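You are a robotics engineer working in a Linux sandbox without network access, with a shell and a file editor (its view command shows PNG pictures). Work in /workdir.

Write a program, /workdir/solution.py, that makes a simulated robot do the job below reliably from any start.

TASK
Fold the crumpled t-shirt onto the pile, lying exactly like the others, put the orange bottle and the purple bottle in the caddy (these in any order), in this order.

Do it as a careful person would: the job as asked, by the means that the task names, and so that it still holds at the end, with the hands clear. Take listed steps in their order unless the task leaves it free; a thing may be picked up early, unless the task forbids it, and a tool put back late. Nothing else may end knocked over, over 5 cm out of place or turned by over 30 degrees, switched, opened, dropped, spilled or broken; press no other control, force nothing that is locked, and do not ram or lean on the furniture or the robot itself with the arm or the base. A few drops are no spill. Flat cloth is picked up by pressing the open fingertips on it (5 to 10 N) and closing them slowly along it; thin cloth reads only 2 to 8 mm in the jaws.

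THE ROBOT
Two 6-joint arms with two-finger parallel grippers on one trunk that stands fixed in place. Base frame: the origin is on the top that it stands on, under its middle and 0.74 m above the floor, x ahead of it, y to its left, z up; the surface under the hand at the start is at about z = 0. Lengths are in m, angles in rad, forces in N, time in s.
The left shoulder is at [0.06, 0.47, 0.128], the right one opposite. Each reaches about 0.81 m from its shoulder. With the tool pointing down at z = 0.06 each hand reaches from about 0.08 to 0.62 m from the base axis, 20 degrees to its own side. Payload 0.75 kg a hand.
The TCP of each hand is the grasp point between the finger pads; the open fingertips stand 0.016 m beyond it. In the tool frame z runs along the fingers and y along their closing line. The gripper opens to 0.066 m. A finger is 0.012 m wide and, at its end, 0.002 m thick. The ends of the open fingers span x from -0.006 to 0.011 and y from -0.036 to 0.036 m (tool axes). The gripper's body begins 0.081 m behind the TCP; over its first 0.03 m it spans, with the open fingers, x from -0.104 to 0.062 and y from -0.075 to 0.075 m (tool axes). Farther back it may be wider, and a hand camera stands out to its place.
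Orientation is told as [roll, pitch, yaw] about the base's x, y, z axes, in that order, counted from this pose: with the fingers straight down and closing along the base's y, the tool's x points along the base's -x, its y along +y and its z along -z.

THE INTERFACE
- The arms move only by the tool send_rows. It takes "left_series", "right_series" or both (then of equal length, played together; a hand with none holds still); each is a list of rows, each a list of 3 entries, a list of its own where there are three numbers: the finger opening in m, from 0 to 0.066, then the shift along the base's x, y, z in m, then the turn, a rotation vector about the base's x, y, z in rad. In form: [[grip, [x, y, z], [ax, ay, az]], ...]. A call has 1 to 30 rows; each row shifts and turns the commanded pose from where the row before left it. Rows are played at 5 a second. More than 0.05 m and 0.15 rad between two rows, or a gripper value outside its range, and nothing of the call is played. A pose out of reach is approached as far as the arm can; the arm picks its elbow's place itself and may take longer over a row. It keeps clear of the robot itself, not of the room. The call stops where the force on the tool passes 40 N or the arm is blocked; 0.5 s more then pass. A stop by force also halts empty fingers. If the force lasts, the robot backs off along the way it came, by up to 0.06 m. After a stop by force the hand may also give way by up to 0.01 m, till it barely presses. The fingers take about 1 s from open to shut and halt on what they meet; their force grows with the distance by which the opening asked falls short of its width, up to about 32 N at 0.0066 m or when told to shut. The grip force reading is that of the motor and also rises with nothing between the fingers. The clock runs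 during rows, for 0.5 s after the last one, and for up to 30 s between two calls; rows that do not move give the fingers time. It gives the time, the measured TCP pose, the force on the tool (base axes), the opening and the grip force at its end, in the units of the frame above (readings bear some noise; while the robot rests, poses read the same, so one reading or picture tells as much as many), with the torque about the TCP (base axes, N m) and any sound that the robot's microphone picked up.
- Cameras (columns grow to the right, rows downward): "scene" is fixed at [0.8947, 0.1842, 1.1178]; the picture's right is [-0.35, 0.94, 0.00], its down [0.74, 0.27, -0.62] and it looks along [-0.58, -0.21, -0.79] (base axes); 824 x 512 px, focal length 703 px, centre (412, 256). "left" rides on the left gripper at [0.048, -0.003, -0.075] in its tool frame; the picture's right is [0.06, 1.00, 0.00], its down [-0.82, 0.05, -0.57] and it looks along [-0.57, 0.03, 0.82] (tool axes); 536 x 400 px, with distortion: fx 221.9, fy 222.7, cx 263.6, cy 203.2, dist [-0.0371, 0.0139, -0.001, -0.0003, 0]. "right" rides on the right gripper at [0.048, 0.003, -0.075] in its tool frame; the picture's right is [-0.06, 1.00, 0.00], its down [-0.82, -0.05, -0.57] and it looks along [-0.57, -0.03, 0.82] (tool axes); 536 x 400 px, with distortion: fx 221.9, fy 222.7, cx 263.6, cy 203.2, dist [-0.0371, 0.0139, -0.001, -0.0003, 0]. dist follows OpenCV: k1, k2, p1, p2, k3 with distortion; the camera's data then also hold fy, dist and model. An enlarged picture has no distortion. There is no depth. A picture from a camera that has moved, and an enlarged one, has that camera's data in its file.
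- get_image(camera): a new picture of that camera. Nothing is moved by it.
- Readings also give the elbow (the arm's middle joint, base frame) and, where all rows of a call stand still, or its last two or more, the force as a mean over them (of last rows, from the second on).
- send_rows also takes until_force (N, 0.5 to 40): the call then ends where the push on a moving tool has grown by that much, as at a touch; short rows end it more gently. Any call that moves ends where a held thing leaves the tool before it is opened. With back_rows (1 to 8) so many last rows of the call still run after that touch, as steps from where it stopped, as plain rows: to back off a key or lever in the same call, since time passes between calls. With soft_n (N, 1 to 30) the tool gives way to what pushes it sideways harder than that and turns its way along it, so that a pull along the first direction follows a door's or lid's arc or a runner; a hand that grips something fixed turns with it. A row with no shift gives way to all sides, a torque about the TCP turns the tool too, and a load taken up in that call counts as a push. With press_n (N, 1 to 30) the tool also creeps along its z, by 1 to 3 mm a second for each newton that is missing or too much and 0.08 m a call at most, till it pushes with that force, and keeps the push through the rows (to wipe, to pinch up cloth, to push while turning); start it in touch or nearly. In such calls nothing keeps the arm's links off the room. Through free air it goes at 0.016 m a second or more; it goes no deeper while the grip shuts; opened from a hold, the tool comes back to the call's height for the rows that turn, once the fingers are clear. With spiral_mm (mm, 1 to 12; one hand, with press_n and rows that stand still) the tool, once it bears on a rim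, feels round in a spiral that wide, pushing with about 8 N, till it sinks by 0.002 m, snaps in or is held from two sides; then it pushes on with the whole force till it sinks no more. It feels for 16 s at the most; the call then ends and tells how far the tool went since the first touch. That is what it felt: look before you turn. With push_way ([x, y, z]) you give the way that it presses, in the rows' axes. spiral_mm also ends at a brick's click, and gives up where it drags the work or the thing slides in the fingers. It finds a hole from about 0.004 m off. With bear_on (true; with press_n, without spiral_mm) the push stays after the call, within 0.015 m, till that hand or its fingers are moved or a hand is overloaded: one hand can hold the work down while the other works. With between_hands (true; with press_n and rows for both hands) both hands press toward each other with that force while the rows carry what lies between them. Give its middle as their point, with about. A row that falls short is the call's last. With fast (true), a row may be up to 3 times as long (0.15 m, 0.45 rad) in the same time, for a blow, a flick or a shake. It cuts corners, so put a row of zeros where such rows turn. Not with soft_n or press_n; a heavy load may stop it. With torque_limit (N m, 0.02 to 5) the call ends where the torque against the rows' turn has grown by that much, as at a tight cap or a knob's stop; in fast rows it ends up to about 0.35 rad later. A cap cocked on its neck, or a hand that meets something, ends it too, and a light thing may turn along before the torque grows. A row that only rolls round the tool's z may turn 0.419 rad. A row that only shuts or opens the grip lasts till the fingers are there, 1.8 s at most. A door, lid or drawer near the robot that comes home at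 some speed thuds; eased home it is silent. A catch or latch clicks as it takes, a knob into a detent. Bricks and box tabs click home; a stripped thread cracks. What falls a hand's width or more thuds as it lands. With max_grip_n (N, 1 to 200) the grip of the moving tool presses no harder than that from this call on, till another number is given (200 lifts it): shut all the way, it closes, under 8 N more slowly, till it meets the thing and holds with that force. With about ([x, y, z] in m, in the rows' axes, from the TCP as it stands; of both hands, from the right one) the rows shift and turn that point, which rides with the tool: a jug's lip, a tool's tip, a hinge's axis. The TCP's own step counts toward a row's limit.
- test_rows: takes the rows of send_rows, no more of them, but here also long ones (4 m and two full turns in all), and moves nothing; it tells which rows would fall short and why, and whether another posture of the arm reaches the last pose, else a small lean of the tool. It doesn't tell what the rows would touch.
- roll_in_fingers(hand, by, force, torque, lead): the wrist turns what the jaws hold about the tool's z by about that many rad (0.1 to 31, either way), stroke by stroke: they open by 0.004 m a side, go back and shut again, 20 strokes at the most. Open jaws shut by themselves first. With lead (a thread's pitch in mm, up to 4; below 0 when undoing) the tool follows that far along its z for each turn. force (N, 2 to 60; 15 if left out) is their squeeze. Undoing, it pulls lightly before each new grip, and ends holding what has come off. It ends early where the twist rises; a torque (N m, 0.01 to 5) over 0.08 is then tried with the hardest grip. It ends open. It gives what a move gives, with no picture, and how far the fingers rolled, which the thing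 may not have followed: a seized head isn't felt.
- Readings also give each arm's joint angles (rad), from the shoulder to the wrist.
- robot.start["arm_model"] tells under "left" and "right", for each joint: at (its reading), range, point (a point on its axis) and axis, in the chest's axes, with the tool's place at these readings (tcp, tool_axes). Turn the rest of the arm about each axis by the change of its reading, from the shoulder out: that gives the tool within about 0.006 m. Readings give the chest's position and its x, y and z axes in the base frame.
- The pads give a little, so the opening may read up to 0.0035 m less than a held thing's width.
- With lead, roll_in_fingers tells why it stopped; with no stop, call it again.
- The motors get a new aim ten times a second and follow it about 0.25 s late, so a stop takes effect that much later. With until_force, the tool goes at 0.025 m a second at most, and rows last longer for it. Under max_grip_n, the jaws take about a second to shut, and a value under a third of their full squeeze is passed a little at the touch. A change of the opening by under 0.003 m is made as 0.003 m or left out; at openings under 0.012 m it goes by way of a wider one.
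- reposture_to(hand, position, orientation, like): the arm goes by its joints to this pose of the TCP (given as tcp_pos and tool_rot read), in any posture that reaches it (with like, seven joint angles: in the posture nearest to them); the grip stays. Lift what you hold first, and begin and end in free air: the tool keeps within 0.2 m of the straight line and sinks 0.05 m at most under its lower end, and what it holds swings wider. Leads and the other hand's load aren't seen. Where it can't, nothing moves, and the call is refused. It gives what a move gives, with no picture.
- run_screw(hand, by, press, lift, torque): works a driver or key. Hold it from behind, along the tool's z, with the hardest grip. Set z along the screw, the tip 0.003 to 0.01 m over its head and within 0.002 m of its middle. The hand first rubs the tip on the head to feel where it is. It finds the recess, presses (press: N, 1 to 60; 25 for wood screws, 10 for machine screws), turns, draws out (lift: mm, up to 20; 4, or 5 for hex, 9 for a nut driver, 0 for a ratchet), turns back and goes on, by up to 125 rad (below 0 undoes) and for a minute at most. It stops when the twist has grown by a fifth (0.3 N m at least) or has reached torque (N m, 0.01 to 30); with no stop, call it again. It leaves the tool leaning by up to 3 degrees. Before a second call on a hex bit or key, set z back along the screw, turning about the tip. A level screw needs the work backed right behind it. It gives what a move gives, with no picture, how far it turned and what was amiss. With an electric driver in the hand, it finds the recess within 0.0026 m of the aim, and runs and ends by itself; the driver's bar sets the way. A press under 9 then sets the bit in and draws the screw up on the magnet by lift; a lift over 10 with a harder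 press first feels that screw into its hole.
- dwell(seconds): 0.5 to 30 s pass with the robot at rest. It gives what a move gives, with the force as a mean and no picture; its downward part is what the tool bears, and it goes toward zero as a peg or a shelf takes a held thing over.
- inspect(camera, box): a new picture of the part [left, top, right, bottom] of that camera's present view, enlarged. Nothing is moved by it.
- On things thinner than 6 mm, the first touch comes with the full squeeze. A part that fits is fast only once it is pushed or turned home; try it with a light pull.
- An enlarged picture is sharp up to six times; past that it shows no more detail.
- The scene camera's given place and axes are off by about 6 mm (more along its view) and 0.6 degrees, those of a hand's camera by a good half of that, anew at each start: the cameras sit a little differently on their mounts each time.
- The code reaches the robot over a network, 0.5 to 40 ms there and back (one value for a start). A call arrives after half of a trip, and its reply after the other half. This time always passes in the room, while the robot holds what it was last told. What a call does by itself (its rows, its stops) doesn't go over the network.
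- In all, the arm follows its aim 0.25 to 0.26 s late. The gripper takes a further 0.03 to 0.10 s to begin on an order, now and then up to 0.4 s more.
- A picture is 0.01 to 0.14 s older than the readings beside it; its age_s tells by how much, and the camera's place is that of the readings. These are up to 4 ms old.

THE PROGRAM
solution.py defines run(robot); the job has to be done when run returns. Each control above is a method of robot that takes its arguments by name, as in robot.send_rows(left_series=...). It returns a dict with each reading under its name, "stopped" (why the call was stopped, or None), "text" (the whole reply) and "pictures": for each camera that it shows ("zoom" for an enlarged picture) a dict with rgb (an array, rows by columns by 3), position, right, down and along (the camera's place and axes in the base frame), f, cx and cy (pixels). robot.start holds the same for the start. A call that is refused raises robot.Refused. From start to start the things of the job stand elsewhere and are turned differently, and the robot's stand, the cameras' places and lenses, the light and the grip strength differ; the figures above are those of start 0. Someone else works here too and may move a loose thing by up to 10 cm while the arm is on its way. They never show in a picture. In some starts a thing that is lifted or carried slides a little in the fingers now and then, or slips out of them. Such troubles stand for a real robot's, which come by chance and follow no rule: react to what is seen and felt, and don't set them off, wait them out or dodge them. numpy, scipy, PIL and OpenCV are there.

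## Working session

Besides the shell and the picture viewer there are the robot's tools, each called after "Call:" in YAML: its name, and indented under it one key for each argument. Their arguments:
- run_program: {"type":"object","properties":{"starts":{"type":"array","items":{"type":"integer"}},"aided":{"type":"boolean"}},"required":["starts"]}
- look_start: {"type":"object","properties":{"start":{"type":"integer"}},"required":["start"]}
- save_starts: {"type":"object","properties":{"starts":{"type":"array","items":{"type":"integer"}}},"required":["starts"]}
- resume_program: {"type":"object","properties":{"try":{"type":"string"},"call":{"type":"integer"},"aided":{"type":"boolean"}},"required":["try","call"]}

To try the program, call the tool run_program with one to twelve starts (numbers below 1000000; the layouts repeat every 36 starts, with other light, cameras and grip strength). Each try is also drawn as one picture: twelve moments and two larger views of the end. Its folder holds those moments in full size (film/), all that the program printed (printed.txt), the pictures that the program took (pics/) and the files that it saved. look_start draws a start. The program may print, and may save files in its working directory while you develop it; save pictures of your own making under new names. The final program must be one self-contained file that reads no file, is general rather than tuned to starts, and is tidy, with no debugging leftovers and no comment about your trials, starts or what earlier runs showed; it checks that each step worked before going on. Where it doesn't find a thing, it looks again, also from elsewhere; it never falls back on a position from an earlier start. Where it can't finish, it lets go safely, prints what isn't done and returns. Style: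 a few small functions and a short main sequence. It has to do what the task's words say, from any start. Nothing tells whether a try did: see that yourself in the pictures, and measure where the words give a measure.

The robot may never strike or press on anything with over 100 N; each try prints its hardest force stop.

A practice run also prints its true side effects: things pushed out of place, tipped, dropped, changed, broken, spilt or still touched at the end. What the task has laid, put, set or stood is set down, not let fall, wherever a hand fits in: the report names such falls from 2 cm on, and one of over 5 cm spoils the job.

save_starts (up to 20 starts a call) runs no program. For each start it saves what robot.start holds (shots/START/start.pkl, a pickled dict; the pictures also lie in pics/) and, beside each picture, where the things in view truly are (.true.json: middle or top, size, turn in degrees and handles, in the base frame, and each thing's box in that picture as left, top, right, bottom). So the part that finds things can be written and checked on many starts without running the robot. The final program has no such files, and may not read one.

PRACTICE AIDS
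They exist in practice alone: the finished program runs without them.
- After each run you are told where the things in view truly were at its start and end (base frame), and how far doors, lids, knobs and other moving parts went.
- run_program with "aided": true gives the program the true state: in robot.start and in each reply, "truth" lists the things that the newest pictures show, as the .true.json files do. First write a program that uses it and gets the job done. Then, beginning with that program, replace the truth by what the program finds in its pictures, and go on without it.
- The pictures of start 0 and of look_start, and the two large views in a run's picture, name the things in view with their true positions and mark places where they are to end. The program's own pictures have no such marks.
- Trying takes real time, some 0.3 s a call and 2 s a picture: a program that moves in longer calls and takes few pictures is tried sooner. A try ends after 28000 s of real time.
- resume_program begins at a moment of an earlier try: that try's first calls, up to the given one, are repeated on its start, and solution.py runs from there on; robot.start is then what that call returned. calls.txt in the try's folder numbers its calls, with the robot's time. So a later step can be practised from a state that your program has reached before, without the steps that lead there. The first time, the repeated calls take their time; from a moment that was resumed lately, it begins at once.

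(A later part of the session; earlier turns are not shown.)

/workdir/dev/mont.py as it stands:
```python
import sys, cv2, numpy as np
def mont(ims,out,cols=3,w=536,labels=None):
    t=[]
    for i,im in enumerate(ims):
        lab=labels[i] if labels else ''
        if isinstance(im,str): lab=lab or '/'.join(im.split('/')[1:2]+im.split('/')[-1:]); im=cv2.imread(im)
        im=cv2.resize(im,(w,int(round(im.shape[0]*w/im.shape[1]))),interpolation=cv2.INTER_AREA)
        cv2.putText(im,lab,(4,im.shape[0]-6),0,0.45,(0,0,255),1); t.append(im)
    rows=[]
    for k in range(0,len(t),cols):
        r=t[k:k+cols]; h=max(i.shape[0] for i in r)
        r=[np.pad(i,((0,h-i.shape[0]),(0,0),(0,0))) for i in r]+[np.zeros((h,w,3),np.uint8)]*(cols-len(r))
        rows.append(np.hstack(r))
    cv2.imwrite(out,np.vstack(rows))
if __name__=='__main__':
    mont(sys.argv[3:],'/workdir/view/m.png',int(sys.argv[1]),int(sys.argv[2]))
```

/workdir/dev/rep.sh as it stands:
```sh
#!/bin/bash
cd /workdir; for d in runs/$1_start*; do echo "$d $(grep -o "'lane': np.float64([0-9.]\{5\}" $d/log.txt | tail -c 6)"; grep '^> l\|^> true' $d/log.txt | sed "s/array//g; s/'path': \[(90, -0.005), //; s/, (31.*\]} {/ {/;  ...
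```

Call:
run_program:
  starts: [153,164,169,173,175,179,158,147,152,161,167,177]
  aided: true

```text
start 153: the program ran to its end; ended at 338 s after 217 calls; force stops 0; side effects: none; picture: runs/052_start153/film.png
truly, at the start (base frame, m): painting t-shirt middle [0.367, 0.071, 0.032], its own corners (two of the hem, then the upper outer ends) [[0.442, 0.099, 0.001], [0.375, 0.07, 0.001], [0.29, 0.152, 0.001], [0.443, 0.014, 0.001]], the middle of its top edge [0.28, 0.068, 0.005], 20% lying open; orange bottle middle [0.437, -0.28, 0.044], turned 154.0 degrees; paint caddy top [0.255, -0.269, 0.004], turned 130.0 degrees; purple bottle middle [0.432, -0.368, 0.044], turned 93.0 degrees; caddy middle [0.255, -0.269, 0.02], turned 130.0 degrees
truly, at the end (base frame, m): painting t-shirt middle [0.341, 0.431, 0.065], its own corners (two of the hem, then the upper outer ends) [[0.25, 0.402, 0.051], [0.298, 0.512, 0.053], [0.31, 0.417, 0.057], [0.31, 0.431, 0.065]], the middle of its top edge [0.216, 0.459, 0.051], 30% lying open; orange bottle middle [0.235, -0.248, 0.048], turned 43.0 degrees; paint caddy top [0.255, -0.269, 0.004], turned 130.0 degrees; purple bottle middle [0.27, -0.29, 0.048], turned 22.0 degrees; folded t-shirt middle [0.315, 0.437, 0.039], turned 77.0 degrees; folded t-shirt middle [0.308, 0.44, 0.018], turned 76.0 degrees; caddy middle [0.255, -0.269, 0.02], turned 130.0 degrees; shirt board middle [0.311, 0.435, 0.004], turned 77.0 degrees

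start 164: the program ran to its end; ended at 329 s after 216 calls; force stops 0; side effects: none; picture: runs/052_start164/film.png
truly, at the start (base frame, m): painting t-shirt middle [0.321, -0.028, 0.032], its own corners (two of the hem, then the upper outer ends) [[0.401, -0.023, 0.001], [0.328, -0.032, 0.001], [0.271, 0.071, 0.001], [0.377, -0.105, 0.001]], the middle of its top edge [0.237, -0.006, 0.005], 21% lying open; orange bottle middle [0.442, -0.285, 0.044], turned -38.0 degrees; paint caddy top [0.282, -0.269, 0.004], turned 59.0 degrees; purple bottle middle [0.417, -0.356, 0.044], turned -109.0 degrees; folded t-shirt middle [0.305, 0.423, 0.039], turned 76.0 degrees; folded t-shirt middle [0.298, 0.426, 0.018], turned 75.0 degrees; shirt board middle [0.301, 0.421, 0.004], turned 75.0 degrees; caddy middle [0.282, -0.269, 0.02], turned 59.0 degrees
truly, at the end (base frame, m): painting t-shirt middle [0.343, 0.414, 0.067], its own corners (two of the hem, then the upper outer ends) [[0.267, 0.41, 0.054], [0.303, 0.506, 0.055], [0.29, 0.424, 0.073], [0.325, 0.423, 0.072]], the middle of its top edge [0.239, 0.47, 0.051], 28% lying open; orange bottle middle [0.268, -0.291, 0.048], turned -28.0 degrees; paint caddy top [0.282, -0.269, 0.004], turned 59.0 degrees; purple bottle middle [0.295, -0.244, 0.048], turned -59.0 degrees; folded t-shirt middle [0.326, 0.426, 0.039], turned 62.0 degrees; folded t-shirt middle [0.32, 0.423, 0.018], turned 60.0 degrees; caddy middle [0.282, -0.269, 0.02], turned 59.0 degrees; shirt board middle [0.32, 0.423, 0.004], turned 61.0 degrees

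start 169: the program ran to its end; ended at 355 s after 234 calls; force stops 0; side effects: none; picture: runs/052_start169/film.png
truly, at the start (base frame, m): painting t-shirt middle [0.14, 0.128, 0.032], its own corners (two of the hem, then the upper outer ends) [[0.212, 0.161, 0.001], [0.147, 0.128, 0.001], [0.058, 0.203, 0.001], [0.219, 0.076, 0.001]], the middle of its top edge [0.053, 0.119, 0.005], 20% lying open; orange bottle middle [0.336, -0.13, 0.044], turned -177.0 degrees; paint caddy top [0.132, -0.25, 0.004], turned 97.0 degrees; purple bottle middle [0.28, -0.255, 0.044], turned 136.0 degrees; caddy middle [0.132, -0.25, 0.02], turned 97.0 degrees
truly, at the end (base frame, m): painting t-shirt middle [0.34, 0.546, 0.067], its own corners (two of the hem, then the upper outer ends) [[0.265, 0.5, 0.057], [0.259, 0.558, 0.057], [0.313, 0.602, 0.076], [0.298, 0.501, 0.059]], the middle of its top edge [0.22, 0.553, 0.051], 25% lying open; orange bottle middle [0.134, -0.274, 0.048], turned -111.0 degrees; paint caddy top [0.132, -0.25, 0.004], turned 97.0 degrees; purple bottle middle [0.128, -0.218, 0.048], turned -138.0 degrees; folded t-shirt middle [0.309, 0.545, 0.039], turned 97.0 degrees; folded t-shirt middle [0.3, 0.537, 0.018], turned 96.0 degrees; shirt board middle [0.306, 0.54, 0.004], turned 96.0 degrees; caddy middle [0.132, -0.25, 0.02], turned 97.0 degrees

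start 173: the program ran to its end; ended at 354 s after 234 calls; force stops 0; side effects: none; picture: runs/052_start173/film.png
truly, at the start (base frame, m): painting t-shirt middle [0.237, 0.206, 0.032], its own corners (two of the hem, then the upper outer ends) [[0.312, 0.235, 0.001], [0.245, 0.205, 0.001], [0.159, 0.285, 0.001], [0.314, 0.15, 0.001]], the middle of its top edge [0.15, 0.202, 0.005], 21% lying open; orange bottle middle [0.407, -0.131, 0.044], turned 167.0 degrees; paint caddy top [0.223, -0.268, 0.004], turned 37.0 degrees; purple bottle middle [0.384, -0.272, 0.044], turned 92.0 degrees; caddy middle [0.223, -0.268, 0.02], turned 37.0 degrees
truly, at the end (base frame, m): painting t-shirt middle [0.332, 0.559, 0.067], its own corners (two of the hem, then the upper outer ends) [[0.26, 0.511, 0.052], [0.259, 0.583, 0.054], [0.284, 0.6, 0.062], [0.279, 0.536, 0.054]], the middle of its top edge [0.207, 0.544, 0.051], 26% lying open; orange bottle middle [0.2, -0.283, 0.048], turned 173.0 degrees; paint caddy top [0.223, -0.268, 0.004], turned 37.0 degrees; purple bottle middle [0.246, -0.249, 0.048], turned 109.0 degrees; caddy middle [0.223, -0.268, 0.02], turned 37.0 degrees; folded t-shirt middle [0.305, 0.556, 0.039], turned 98.0 degrees; folded t-shirt middle [0.296, 0.548, 0.018], turned 96.0 degrees; shirt board middle [0.302, 0.552, 0.004], turned 97.0 degrees

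start 175: the program ran to its end; ended at 322 s after 217 calls; force stops 0; side effects: none; picture: runs/052_start175/film.png
truly, at the start (base frame, m): painting t-shirt middle [0.299, 0.202, 0.032], its own corners (two of the hem, then the upper outer ends) [[0.375, 0.177, 0.001], [0.304, 0.197, 0.001], [0.29, 0.313, 0.001], [0.322, 0.11, 0.001]], the middle of its top edge [0.229, 0.255, 0.005], 21% lying open; orange bottle middle [0.412, -0.141, 0.044], turned -180.0 degrees; paint caddy top [0.279, -0.194, 0.004], turned -103.0 degrees; purple bottle middle [0.432, -0.292, 0.044], turned 49.0 degrees; caddy middle [0.279, -0.194, 0.02], turned -103.0 degrees
truly, at the end (base frame, m): painting t-shirt middle [0.4, 0.533, 0.066], its own corners (two of the hem, then the upper outer ends) [[0.308, 0.522, 0.052], [0.345, 0.606, 0.053], [0.364, 0.504, 0.072], [0.351, 0.519, 0.062]], the middle of its top edge [0.289, 0.58, 0.052], 27% lying open; orange bottle middle [0.285, -0.166, 0.048], turned -122.0 degrees; paint caddy top [0.279, -0.194, 0.004], turned -103.0 degrees; purple bottle middle [0.273, -0.222, 0.048], turned 107.0 degrees; caddy middle [0.279, -0.194, 0.02], turned -103.0 degrees; folded t-shirt middle [0.37, 0.549, 0.039], turned 67.0 degrees; folded t-shirt middle [0.364, 0.547, 0.018], turned 65.0 degrees; shirt board middle [0.366, 0.548, 0.004], turned 66.0 degrees

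start 179: the program ran to its end; ended at 330 s after 218 calls; force stops 1, the hardest at 40 N; side effects: none; picture: runs/052_start179/film.png
truly, at the start (base frame, m): painting t-shirt middle [0.272, 0.078, 0.032], its own corners (two of the hem, then the upper outer ends) [[0.346, 0.049, 0.001], [0.276, 0.072, 0.001], [0.267, 0.189, 0.001], [0.29, -0.015, 0.001]], the middle of its top edge [0.204, 0.133, 0.005], 21% lying open; orange bottle middle [0.442, -0.201, 0.044], turned 10.0 degrees; paint caddy top [0.246, -0.19, 0.004], turned 72.0 degrees; purple bottle middle [0.364, -0.306, 0.044], turned 168.0 degrees; caddy middle [0.246, -0.19, 0.02], turned 72.0 degrees
truly, at the end (base frame, m): painting t-shirt middle [0.343, 0.558, 0.064], its own corners (two of the hem, then the upper outer ends) [[0.265, 0.509, 0.051], [0.277, 0.635, 0.053], [0.284, 0.547, 0.059], [0.32, 0.541, 0.069]], the middle of its top edge [0.225, 0.576, 0.051], 30% lying open; orange bottle middle [0.236, -0.211, 0.048], turned 62.0 degrees; paint caddy top [0.246, -0.19, 0.004], turned 72.0 degrees; purple bottle middle [0.255, -0.162, 0.048], turned -140.0 degrees; caddy middle [0.246, -0.19, 0.02], turned 72.0 degrees; folded t-shirt middle [0.335, 0.571, 0.039], turned 78.0 degrees; folded t-shirt middle [0.328, 0.576, 0.018], turned 77.0 degrees; shirt board middle [0.33, 0.569, 0.004], turned 77.0 degrees
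Looking again: a move was cut short (stopped in row 30 (left hand): the force on the tool passed its limit at 40 N (the readings are from after the stop); the commanded pose is now the measured one)

start 158: the program ran to its end; ended at 326 s after 219 calls; force stops 0; side effects: none; picture: runs/052_start158/film.png
truly, at the start (base frame, m): painting t-shirt middle [0.217, 0.073, 0.032], its own corners (two of the hem, then the upper outer ends) [[0.288, 0.11, 0.001], [0.225, 0.073, 0.001], [0.131, 0.144, 0.001], [0.299, 0.026, 0.001]], the middle of its top edge [0.131, 0.059, 0.005], 21% lying open; orange bottle middle [0.362, -0.279, 0.044], turned 124.0 degrees; paint caddy top [0.208, -0.322, 0.004], turned 75.0 degrees; purple bottle middle [0.314, -0.393, 0.044], turned 63.0 degrees; folded t-shirt middle [0.335, 0.422, 0.039], turned 72.0 degrees; folded t-shirt middle [0.328, 0.423, 0.018], turned 70.0 degrees; shirt board middle [0.33, 0.421, 0.004], turned 71.0 degrees; caddy middle [0.208, -0.322, 0.02], turned 75.0 degrees
truly, at the end (base frame, m): painting t-shirt middle [0.359, 0.421, 0.063], its own corners (two of the hem, then the upper outer ends) [[0.258, 0.4, 0.054], [0.32, 0.526, 0.054], [0.332, 0.416, 0.057], [0.32, 0.456, 0.059]], the middle of its top edge [0.252, 0.465, 0.051], 30% lying open; orange bottle middle [0.216, -0.293, 0.048], turned 177.0 degrees; paint caddy top [0.208, -0.322, 0.004], turned 75.0 degrees; purple bottle middle [0.2, -0.347, 0.048], turned 152.0 degrees; folded t-shirt middle [0.34, 0.428, 0.039], turned 71.0 degrees; folded t-shirt middle [0.333, 0.428, 0.018], turned 69.0 degrees; caddy middle [0.208, -0.322, 0.02], turned 75.0 degrees; shirt board middle [0.335, 0.427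, 0.004], turned 70.0 degrees

start 147: the program ran to its end; ended at 330 s after 216 calls; force stops 0; side effects: none; picture: runs/052_start147/film.png
truly, at the start (base frame, m): painting t-shirt middle [0.359, 0.074, 0.032], its own corners (two of the hem, then the upper outer ends) [[0.438, 0.083, 0.001], [0.366, 0.072, 0.001], [0.304, 0.171, 0.001], [0.418, 0.001, 0.001]], the middle of its top edge [0.273, 0.093, 0.005], 21% lying open; orange bottle middle [0.437, -0.242, 0.044], turned 119.0 degrees; paint caddy top [0.258, -0.292, 0.004], turned 90.0 degrees; purple bottle middle [0.35, -0.348, 0.044], turned 19.0 degrees; caddy middle [0.258, -0.292, 0.02], turned 90.0 degrees
truly, at the end (base frame, m): painting t-shirt middle [0.351, 0.507, 0.063], its own corners (two of the hem, then the upper outer ends) [[0.309, 0.428, 0.054], [0.248, 0.525, 0.053], [0.32, 0.473, 0.064], [0.293, 0.512, 0.075]], the middle of its top edge [0.237, 0.476, 0.051], 31% lying open; orange bottle middle [0.258, -0.318, 0.048], turned -171.0 degrees; paint caddy top [0.258, -0.292, 0.004], turned 90.0 degrees; purple bottle middle [0.258, -0.262, 0.048], turned 119.0 degrees; folded t-shirt middle [0.331, 0.506, 0.039], turned 112.0 degrees; caddy middle [0.258, -0.292, 0.02], turned 90.0 degrees; folded t-shirt middle [0.324, 0.502, 0.018], turned 111.0 degrees; shirt board middle [0.328, 0.502, 0.004], turned 112.0 degrees

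start 152: the program ran to its end; ended at 347 s after 215 calls; force stops 0; side effects: none; picture: runs/052_start152/film.png
truly, at the start (base frame, m): painting t-shirt middle [0.351, 0.151, 0.032], its own corners (two of the hem, then the upper outer ends) [[0.428, 0.133, 0.001], [0.356, 0.146, 0.001], [0.331, 0.26, 0.001], [0.382, 0.061, 0.001]], the middle of its top edge [0.276, 0.196, 0.005], 21% lying open; orange bottle middle [0.411, -0.212, 0.044], turned -26.0 degrees; paint caddy top [0.271, -0.223, 0.004], turned 122.0 degrees; purple bottle middle [0.43, -0.342, 0.044], turned -137.0 degrees; folded t-shirt middle [0.357, 0.493, 0.039], turned 70.0 degrees; folded t-shirt middle [0.35, 0.492, 0.018], turned 68.0 degrees; shirt board middle [0.352, 0.492, 0.004], turned 69.0 degrees; caddy middle [0.271, -0.223, 0.02], turned 122.0 degrees
truly, at the end (base frame, m): painting t-shirt middle [0.366, 0.497, 0.066], its own corners (two of the hem, then the upper outer ends) [[0.294, 0.467, 0.052], [0.313, 0.589, 0.054], [0.333, 0.505, 0.059], [0.347, 0.482, 0.075]], the middle of its top edge [0.248, 0.54, 0.05], 30% lying open; orange bottle middle [0.253, -0.197, 0.048], turned 77.0 degrees; paint caddy top [0.271, -0.223, 0.004], turned 122.0 degrees; purple bottle middle [0.284, -0.244, 0.048], turned -34.0 degrees; folded t-shirt middle [0.357, 0.503, 0.039], turned 69.0 degrees; caddy middle [0.271, -0.223, 0.02], turned 122.0 degrees; folded t-shirt middle [0.351, 0.502, 0.018], turned 68.0 degrees; shirt board middle [0.352, 0.501, 0.004], turned 69.0 degrees

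start 161: the program ran to its end; ended at 340 s after 219 calls; force stops 0; side effects: none; picture: runs/052_start161/film.png
truly, at the start (base frame, m): painting t-shirt middle [0.232, 0.045, 0.032], its own corners (two of the hem, then the upper outer ends) [[0.308, 0.021, 0.001], [0.237, 0.04, 0.001], [0.221, 0.156, 0.001], [0.257, -0.046, 0.001]], the middle of its top edge [0.161, 0.096, 0.005], 21% lying open; orange bottle middle [0.369, -0.221, 0.044], turned 26.0 degrees; paint caddy top [0.236, -0.239, 0.004], turned 76.0 degrees; purple bottle middle [0.33, -0.324, 0.044], turned -83.0 degrees; caddy middle [0.236, -0.239, 0.02], turned 76.0 degrees
truly, at the end (base frame, m): painting t-shirt middle [0.364, 0.495, 0.066], its own corners (two of the hem, then the upper outer ends) [[0.317, 0.443, 0.053], [0.289, 0.493, 0.055], [0.304, 0.503, 0.061], [0.311, 0.515, 0.079]], the middle of its top edge [0.243, 0.449, 0.051], 27% lying open; orange bottle middle [0.23, -0.268, 0.048], turned 101.0 degrees; paint caddy top [0.236, -0.239, 0.004], turned 76.0 degrees; purple bottle middle [0.244, -0.209, 0.048], turned 12.0 degrees; folded t-shirt middle [0.343, 0.488, 0.039], turned 109.0 degrees; folded t-shirt middle [0.335, 0.482, 0.018], turned 107.0 degrees; caddy middle [0.236, -0.239, 0.02], turned 76.0 degrees; shirt board middle [0.34, 0.483, 0.004], turned 108.0 degrees

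start 167: the program ran to its end; ended at 337 s after 219 calls; force stops 0; side effects: none; picture: runs/052_start167/film.png
truly, at the start (base frame, m): painting t-shirt middle [0.347, 0.088, 0.032], its own corners (two of the hem, then the upper outer ends) [[0.425, 0.071, 0.001], [0.352, 0.083, 0.001], [0.325, 0.197, 0.001], [0.38, -0.001, 0.001]], the middle of its top edge [0.271, 0.132, 0.005], 21% lying open; orange bottle middle [0.419, -0.273, 0.044], turned 169.0 degrees; paint caddy top [0.248, -0.321, 0.004], turned 97.0 degrees; purple bottle middle [0.428, -0.35, 0.044], turned 86.0 degrees; folded t-shirt middle [0.344, 0.431, 0.039], turned 105.0 degrees; folded t-shirt middle [0.336, 0.422, 0.018], turned 104.0 degrees; shirt board middle [0.341, 0.427, 0.004], turned 105.0 degrees; caddy middle [0.248, -0.321, 0.02], turned 97.0 degrees
truly, at the end (base frame, m): painting t-shirt middle [0.381, 0.445, 0.063], its own corners (two of the hem, then the upper outer ends) [[0.307, 0.382, 0.053], [0.285, 0.476, 0.053], [0.353, 0.405, 0.064], [0.34, 0.462, 0.063]], the middle of its top edge [0.266, 0.417, 0.051], 29% lying open; orange bottle middle [0.254, -0.349, 0.048], turned 165.0 degrees; paint caddy top [0.248, -0.321, 0.004], turned 97.0 degrees; purple bottle middle [0.248, -0.293, 0.048], turned 173.0 degrees; folded t-shirt middle [0.345, 0.439, 0.039], turned 105.0 degrees; folded t-shirt middle [0.337, 0.43, 0.018], turned 103.0 degrees; caddy middle [0.248, -0.321, 0.02], turned 97.0 degrees; shirt board middle [0.342, 0.434, 0.004], turned 104.0 degrees

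start 177: the program ran to its end; ended at 417 s after 294 calls; force stops 0; side effects: none; picture: runs/052_start177/film.png
truly, at the start (base frame, m): painting t-shirt middle [0.276, 0.149, 0.032], its own corners (two of the hem, then the upper outer ends) [[0.35, 0.119, 0.001], [0.28, 0.143, 0.001], [0.272, 0.26, 0.001], [0.293, 0.056, 0.001]], the middle of its top edge [0.209, 0.205, 0.005], 21% lying open; orange bottle middle [0.411, -0.157, 0.044], turned 93.0 degrees; paint caddy top [0.259, -0.178, 0.004], turned 111.0 degrees; purple bottle middle [0.379, -0.256, 0.044], turned 118.0 degrees; caddy middle [0.259, -0.178, 0.02], turned 111.0 degrees
truly, at the end (base frame, m): painting t-shirt middle [0.29, 0.045, 0.008], its own corners (two of the hem, then the upper outer ends) [[0.068, 0.059, 0.015], [0.095, 0.045, 0.01], [0.377, 0.006, 0.036], [0.382, 0.065, 0.016]], the middle of its top edge [0.482, 0.019, 0.002], 48% lying open; orange bottle middle [0.267, -0.204, 0.048], turned -176.0 degrees; paint caddy top [0.259, -0.178, 0.004], turned 111.0 degrees; purple bottle middle [0.248, -0.149, 0.048], turned -111.0 degrees; folded t-shirt middle [0.334, 0.519, 0.039], turned 96.0 degrees; folded t-shirt middle [0.324, 0.512, 0.018], turned 95.0 degrees; caddy middle [0.259, -0.178, 0.02], turned 111.0 degrees; shirt board middle [0.33, 0.516, 0.004], turned 96.0 degrees
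Looking again: the cloth can't be pinched up
Looking again: the cloth can't be pinched up
Looking again: the cloth can't be pinched up
Looking again: the cloth can't be pinched up
Looking again: the cloth can't be pinched up
Not done: folding the shirt onto the pile: the shirt does not stay folded in half
```

```bash
cd /workdir; dev/rep.sh 052; python3 dev/mont.py 4 380 runs/052_start*/laid*.png
```

```text
runs/052_start147 
> lay 0 0.07800000000000008 [ 0.347 0.255 -13.464] [-0.111 -0.093 0.111 0.093] [0.072 0.001]
> true corners [[-89, 95], [-78, -100], [111, 88], [114, -93]] neck [-98, 7] hem [[-49, -65, 54], [-71, 48, 54]] top 0.091 open 0.3
> laid [ 0.009 -0.003 1.348] [-0.116 -0.107 0.125 0.106] [0.056 0.003]
runs/052_start152 0.031
> lay 0 0.07600000000000008 [ 0.279 0.246 -11.396] [-0.111 -0.092 0.111 0.092] [0.072 0.002]
> true corners [[-108, 85], [-92, -90], [93, 87], [107, -88]] neck [-115, -5] hem [[-47, -56, 52], [-72, 65, 54]] top 0.09 open 0.3
> laid [ 0.002 -0.002 0.725] [-0.124 -0.102 0.12 0.1 ] [0.048 0. ]
runs/052_start153 
> lay 1 0.08000000000000008 [ 0.274 0.263 -10.592] [-0.111 -0.092 0.111 0.092] [0.071 0.002]
> true corners [[-94, -90], [-87, 88], [105, -96], [114, 91]] neck [-101, 1] hem [[-56, -48, 51], [-32, 70, 53]] top 0.089 open 0.3
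> laid [ 0.004 -0.001 1.684] [-0.116 -0.094 0.127 0.1 ] [ 0.059 -0.003]
runs/052_start158 
> lay 0 0.08000000000000008 [ 0.286 0.246 -12.233] [-0.111 -0.093 0.111 0.093] [0.071 0.001]
> true corners [[-82, -96], [-78, 98], [112, -97], [114, 94]] neck [-94, 6] hem [[-67, -53, 54], [-51, 87, 54]] top 0.084 open 0.3
> laid [ 0.003 -0.003 0.311] [-0.115 -0.104 0.116 0.102] [ 0.058 -0.006]
runs/052_start161 
> lay 1 0.06500000000000007 [ 0.348 0.228 -11.852] [-0.112 -0.093 0.112 0.093] [0.072 0.002]
> true corners [[-112, -59], [-106, 82], [112, 76], [113, -70]] neck [-107, -5] hem [[-39, -34, 53], [-50, 23, 55]] top 0.101 open 0.27
> laid [ 0.002 -0.003 0.018] [-0.122 -0.095 0.136 0.089] [0.058 0.009]
runs/052_start164 
> lay 1 0.07300000000000008 [ 0.274 0.235 -1.617] [-0.11 -0.093 0.11 0.093] [0.071 0.002]
> true corners [[-97, 86], [-78, -96], [110, 76], [113, -87]] neck [-98, -2] hem [[-44, -43, 54], [-59, 59, 56]] top 0.095 open 0.27
> laid [ 0.007 -0.001 2.661] [-0.114 -0.095 0.122 0.094] [ 0.058 -0.002]
runs/052_start167 
> lay 1 0.07800000000000008 [ 0.349 0.251 -11.72 ] [-0.112 -0.093 0.112 0.093] [0.072 0.002]
> true corners [[-68, -95], [-68, 97], [125, -94], [127, 81]] neck [-82, -1] hem [[-52, -47, 53], [-48, 50, 53]] top 0.09 open 0.29
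> laid [ 0.001 -0.002 -0.134] [-0.116 -0.102 0.136 0.1 ] [ 0.074 -0.001]
runs/052_start169 
> lay 1 0.06400000000000007 [ 0.291 0.23 -11.819] [-0.111 -0.093 0.111 0.093] [0.071 0.002]
> true corners [[-108, -34], [-75, 86], [119, -84], [119, 64]] neck [-87, 18] hem [[-48, -40, 58], [-48, 18, 57]] top 0.099 open 0.25
> laid [ 0.002 -0.004 -0.055] [-0.116 -0.093 0.125 0.095] [0.072 0.005]
runs/052_start173 
> lay 1 0.064 [ 0.288 0.206 -11.549] [-0.112 -0.093 0.112 0.093] [0.072 0.002]
> true corners [[-115, 55], [-94, -79], [119, -76], [119, 73]] neck [-99, 2] hem [[-51, -38, 52], [-42, 32, 54]] top 0.092 open 0.26
> laid [ 0.001 -0.004 -0.145] [-0.116 -0.093 0.129 0.089] [ 0.067 -0.001]
runs/052_start175 0.070
> lay 1 0.07100000000000008 [ 0.285 0.23 -1.604] [-0.111 -0.092 0.111 0.092] [0.072 0.001]
> true corners [[-85, -83], [-83, 76], [118, 79], [124, -82]] neck [-88, -4] hem [[-47, -49, 52], [-46, 42, 53]] top 0.096 open 0.27
> laid [ 0.004 -0.003 -0.138] [-0.117 -0.093 0.131 0.089] [ 0.068 -0.008]
runs/052_start177 0.079
runs/052_start179 0.061
> lay 0 0.07700000000000008 [0.294 0.266 1.199] [-0.111 -0.095 0.111 0.095] [0.072 0.006]
> true corners [[-106, 81], [-85, -102], [98, 80], [109, -101]] neck [-107, -17] hem [[-55, -74, 52], [-69, 51, 53]] top 0.088 open 0.29
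> laid [0.008 0. 1.032] [-0.121 -0.108 0.118 0.095] [ 0.045 -0. ]
```

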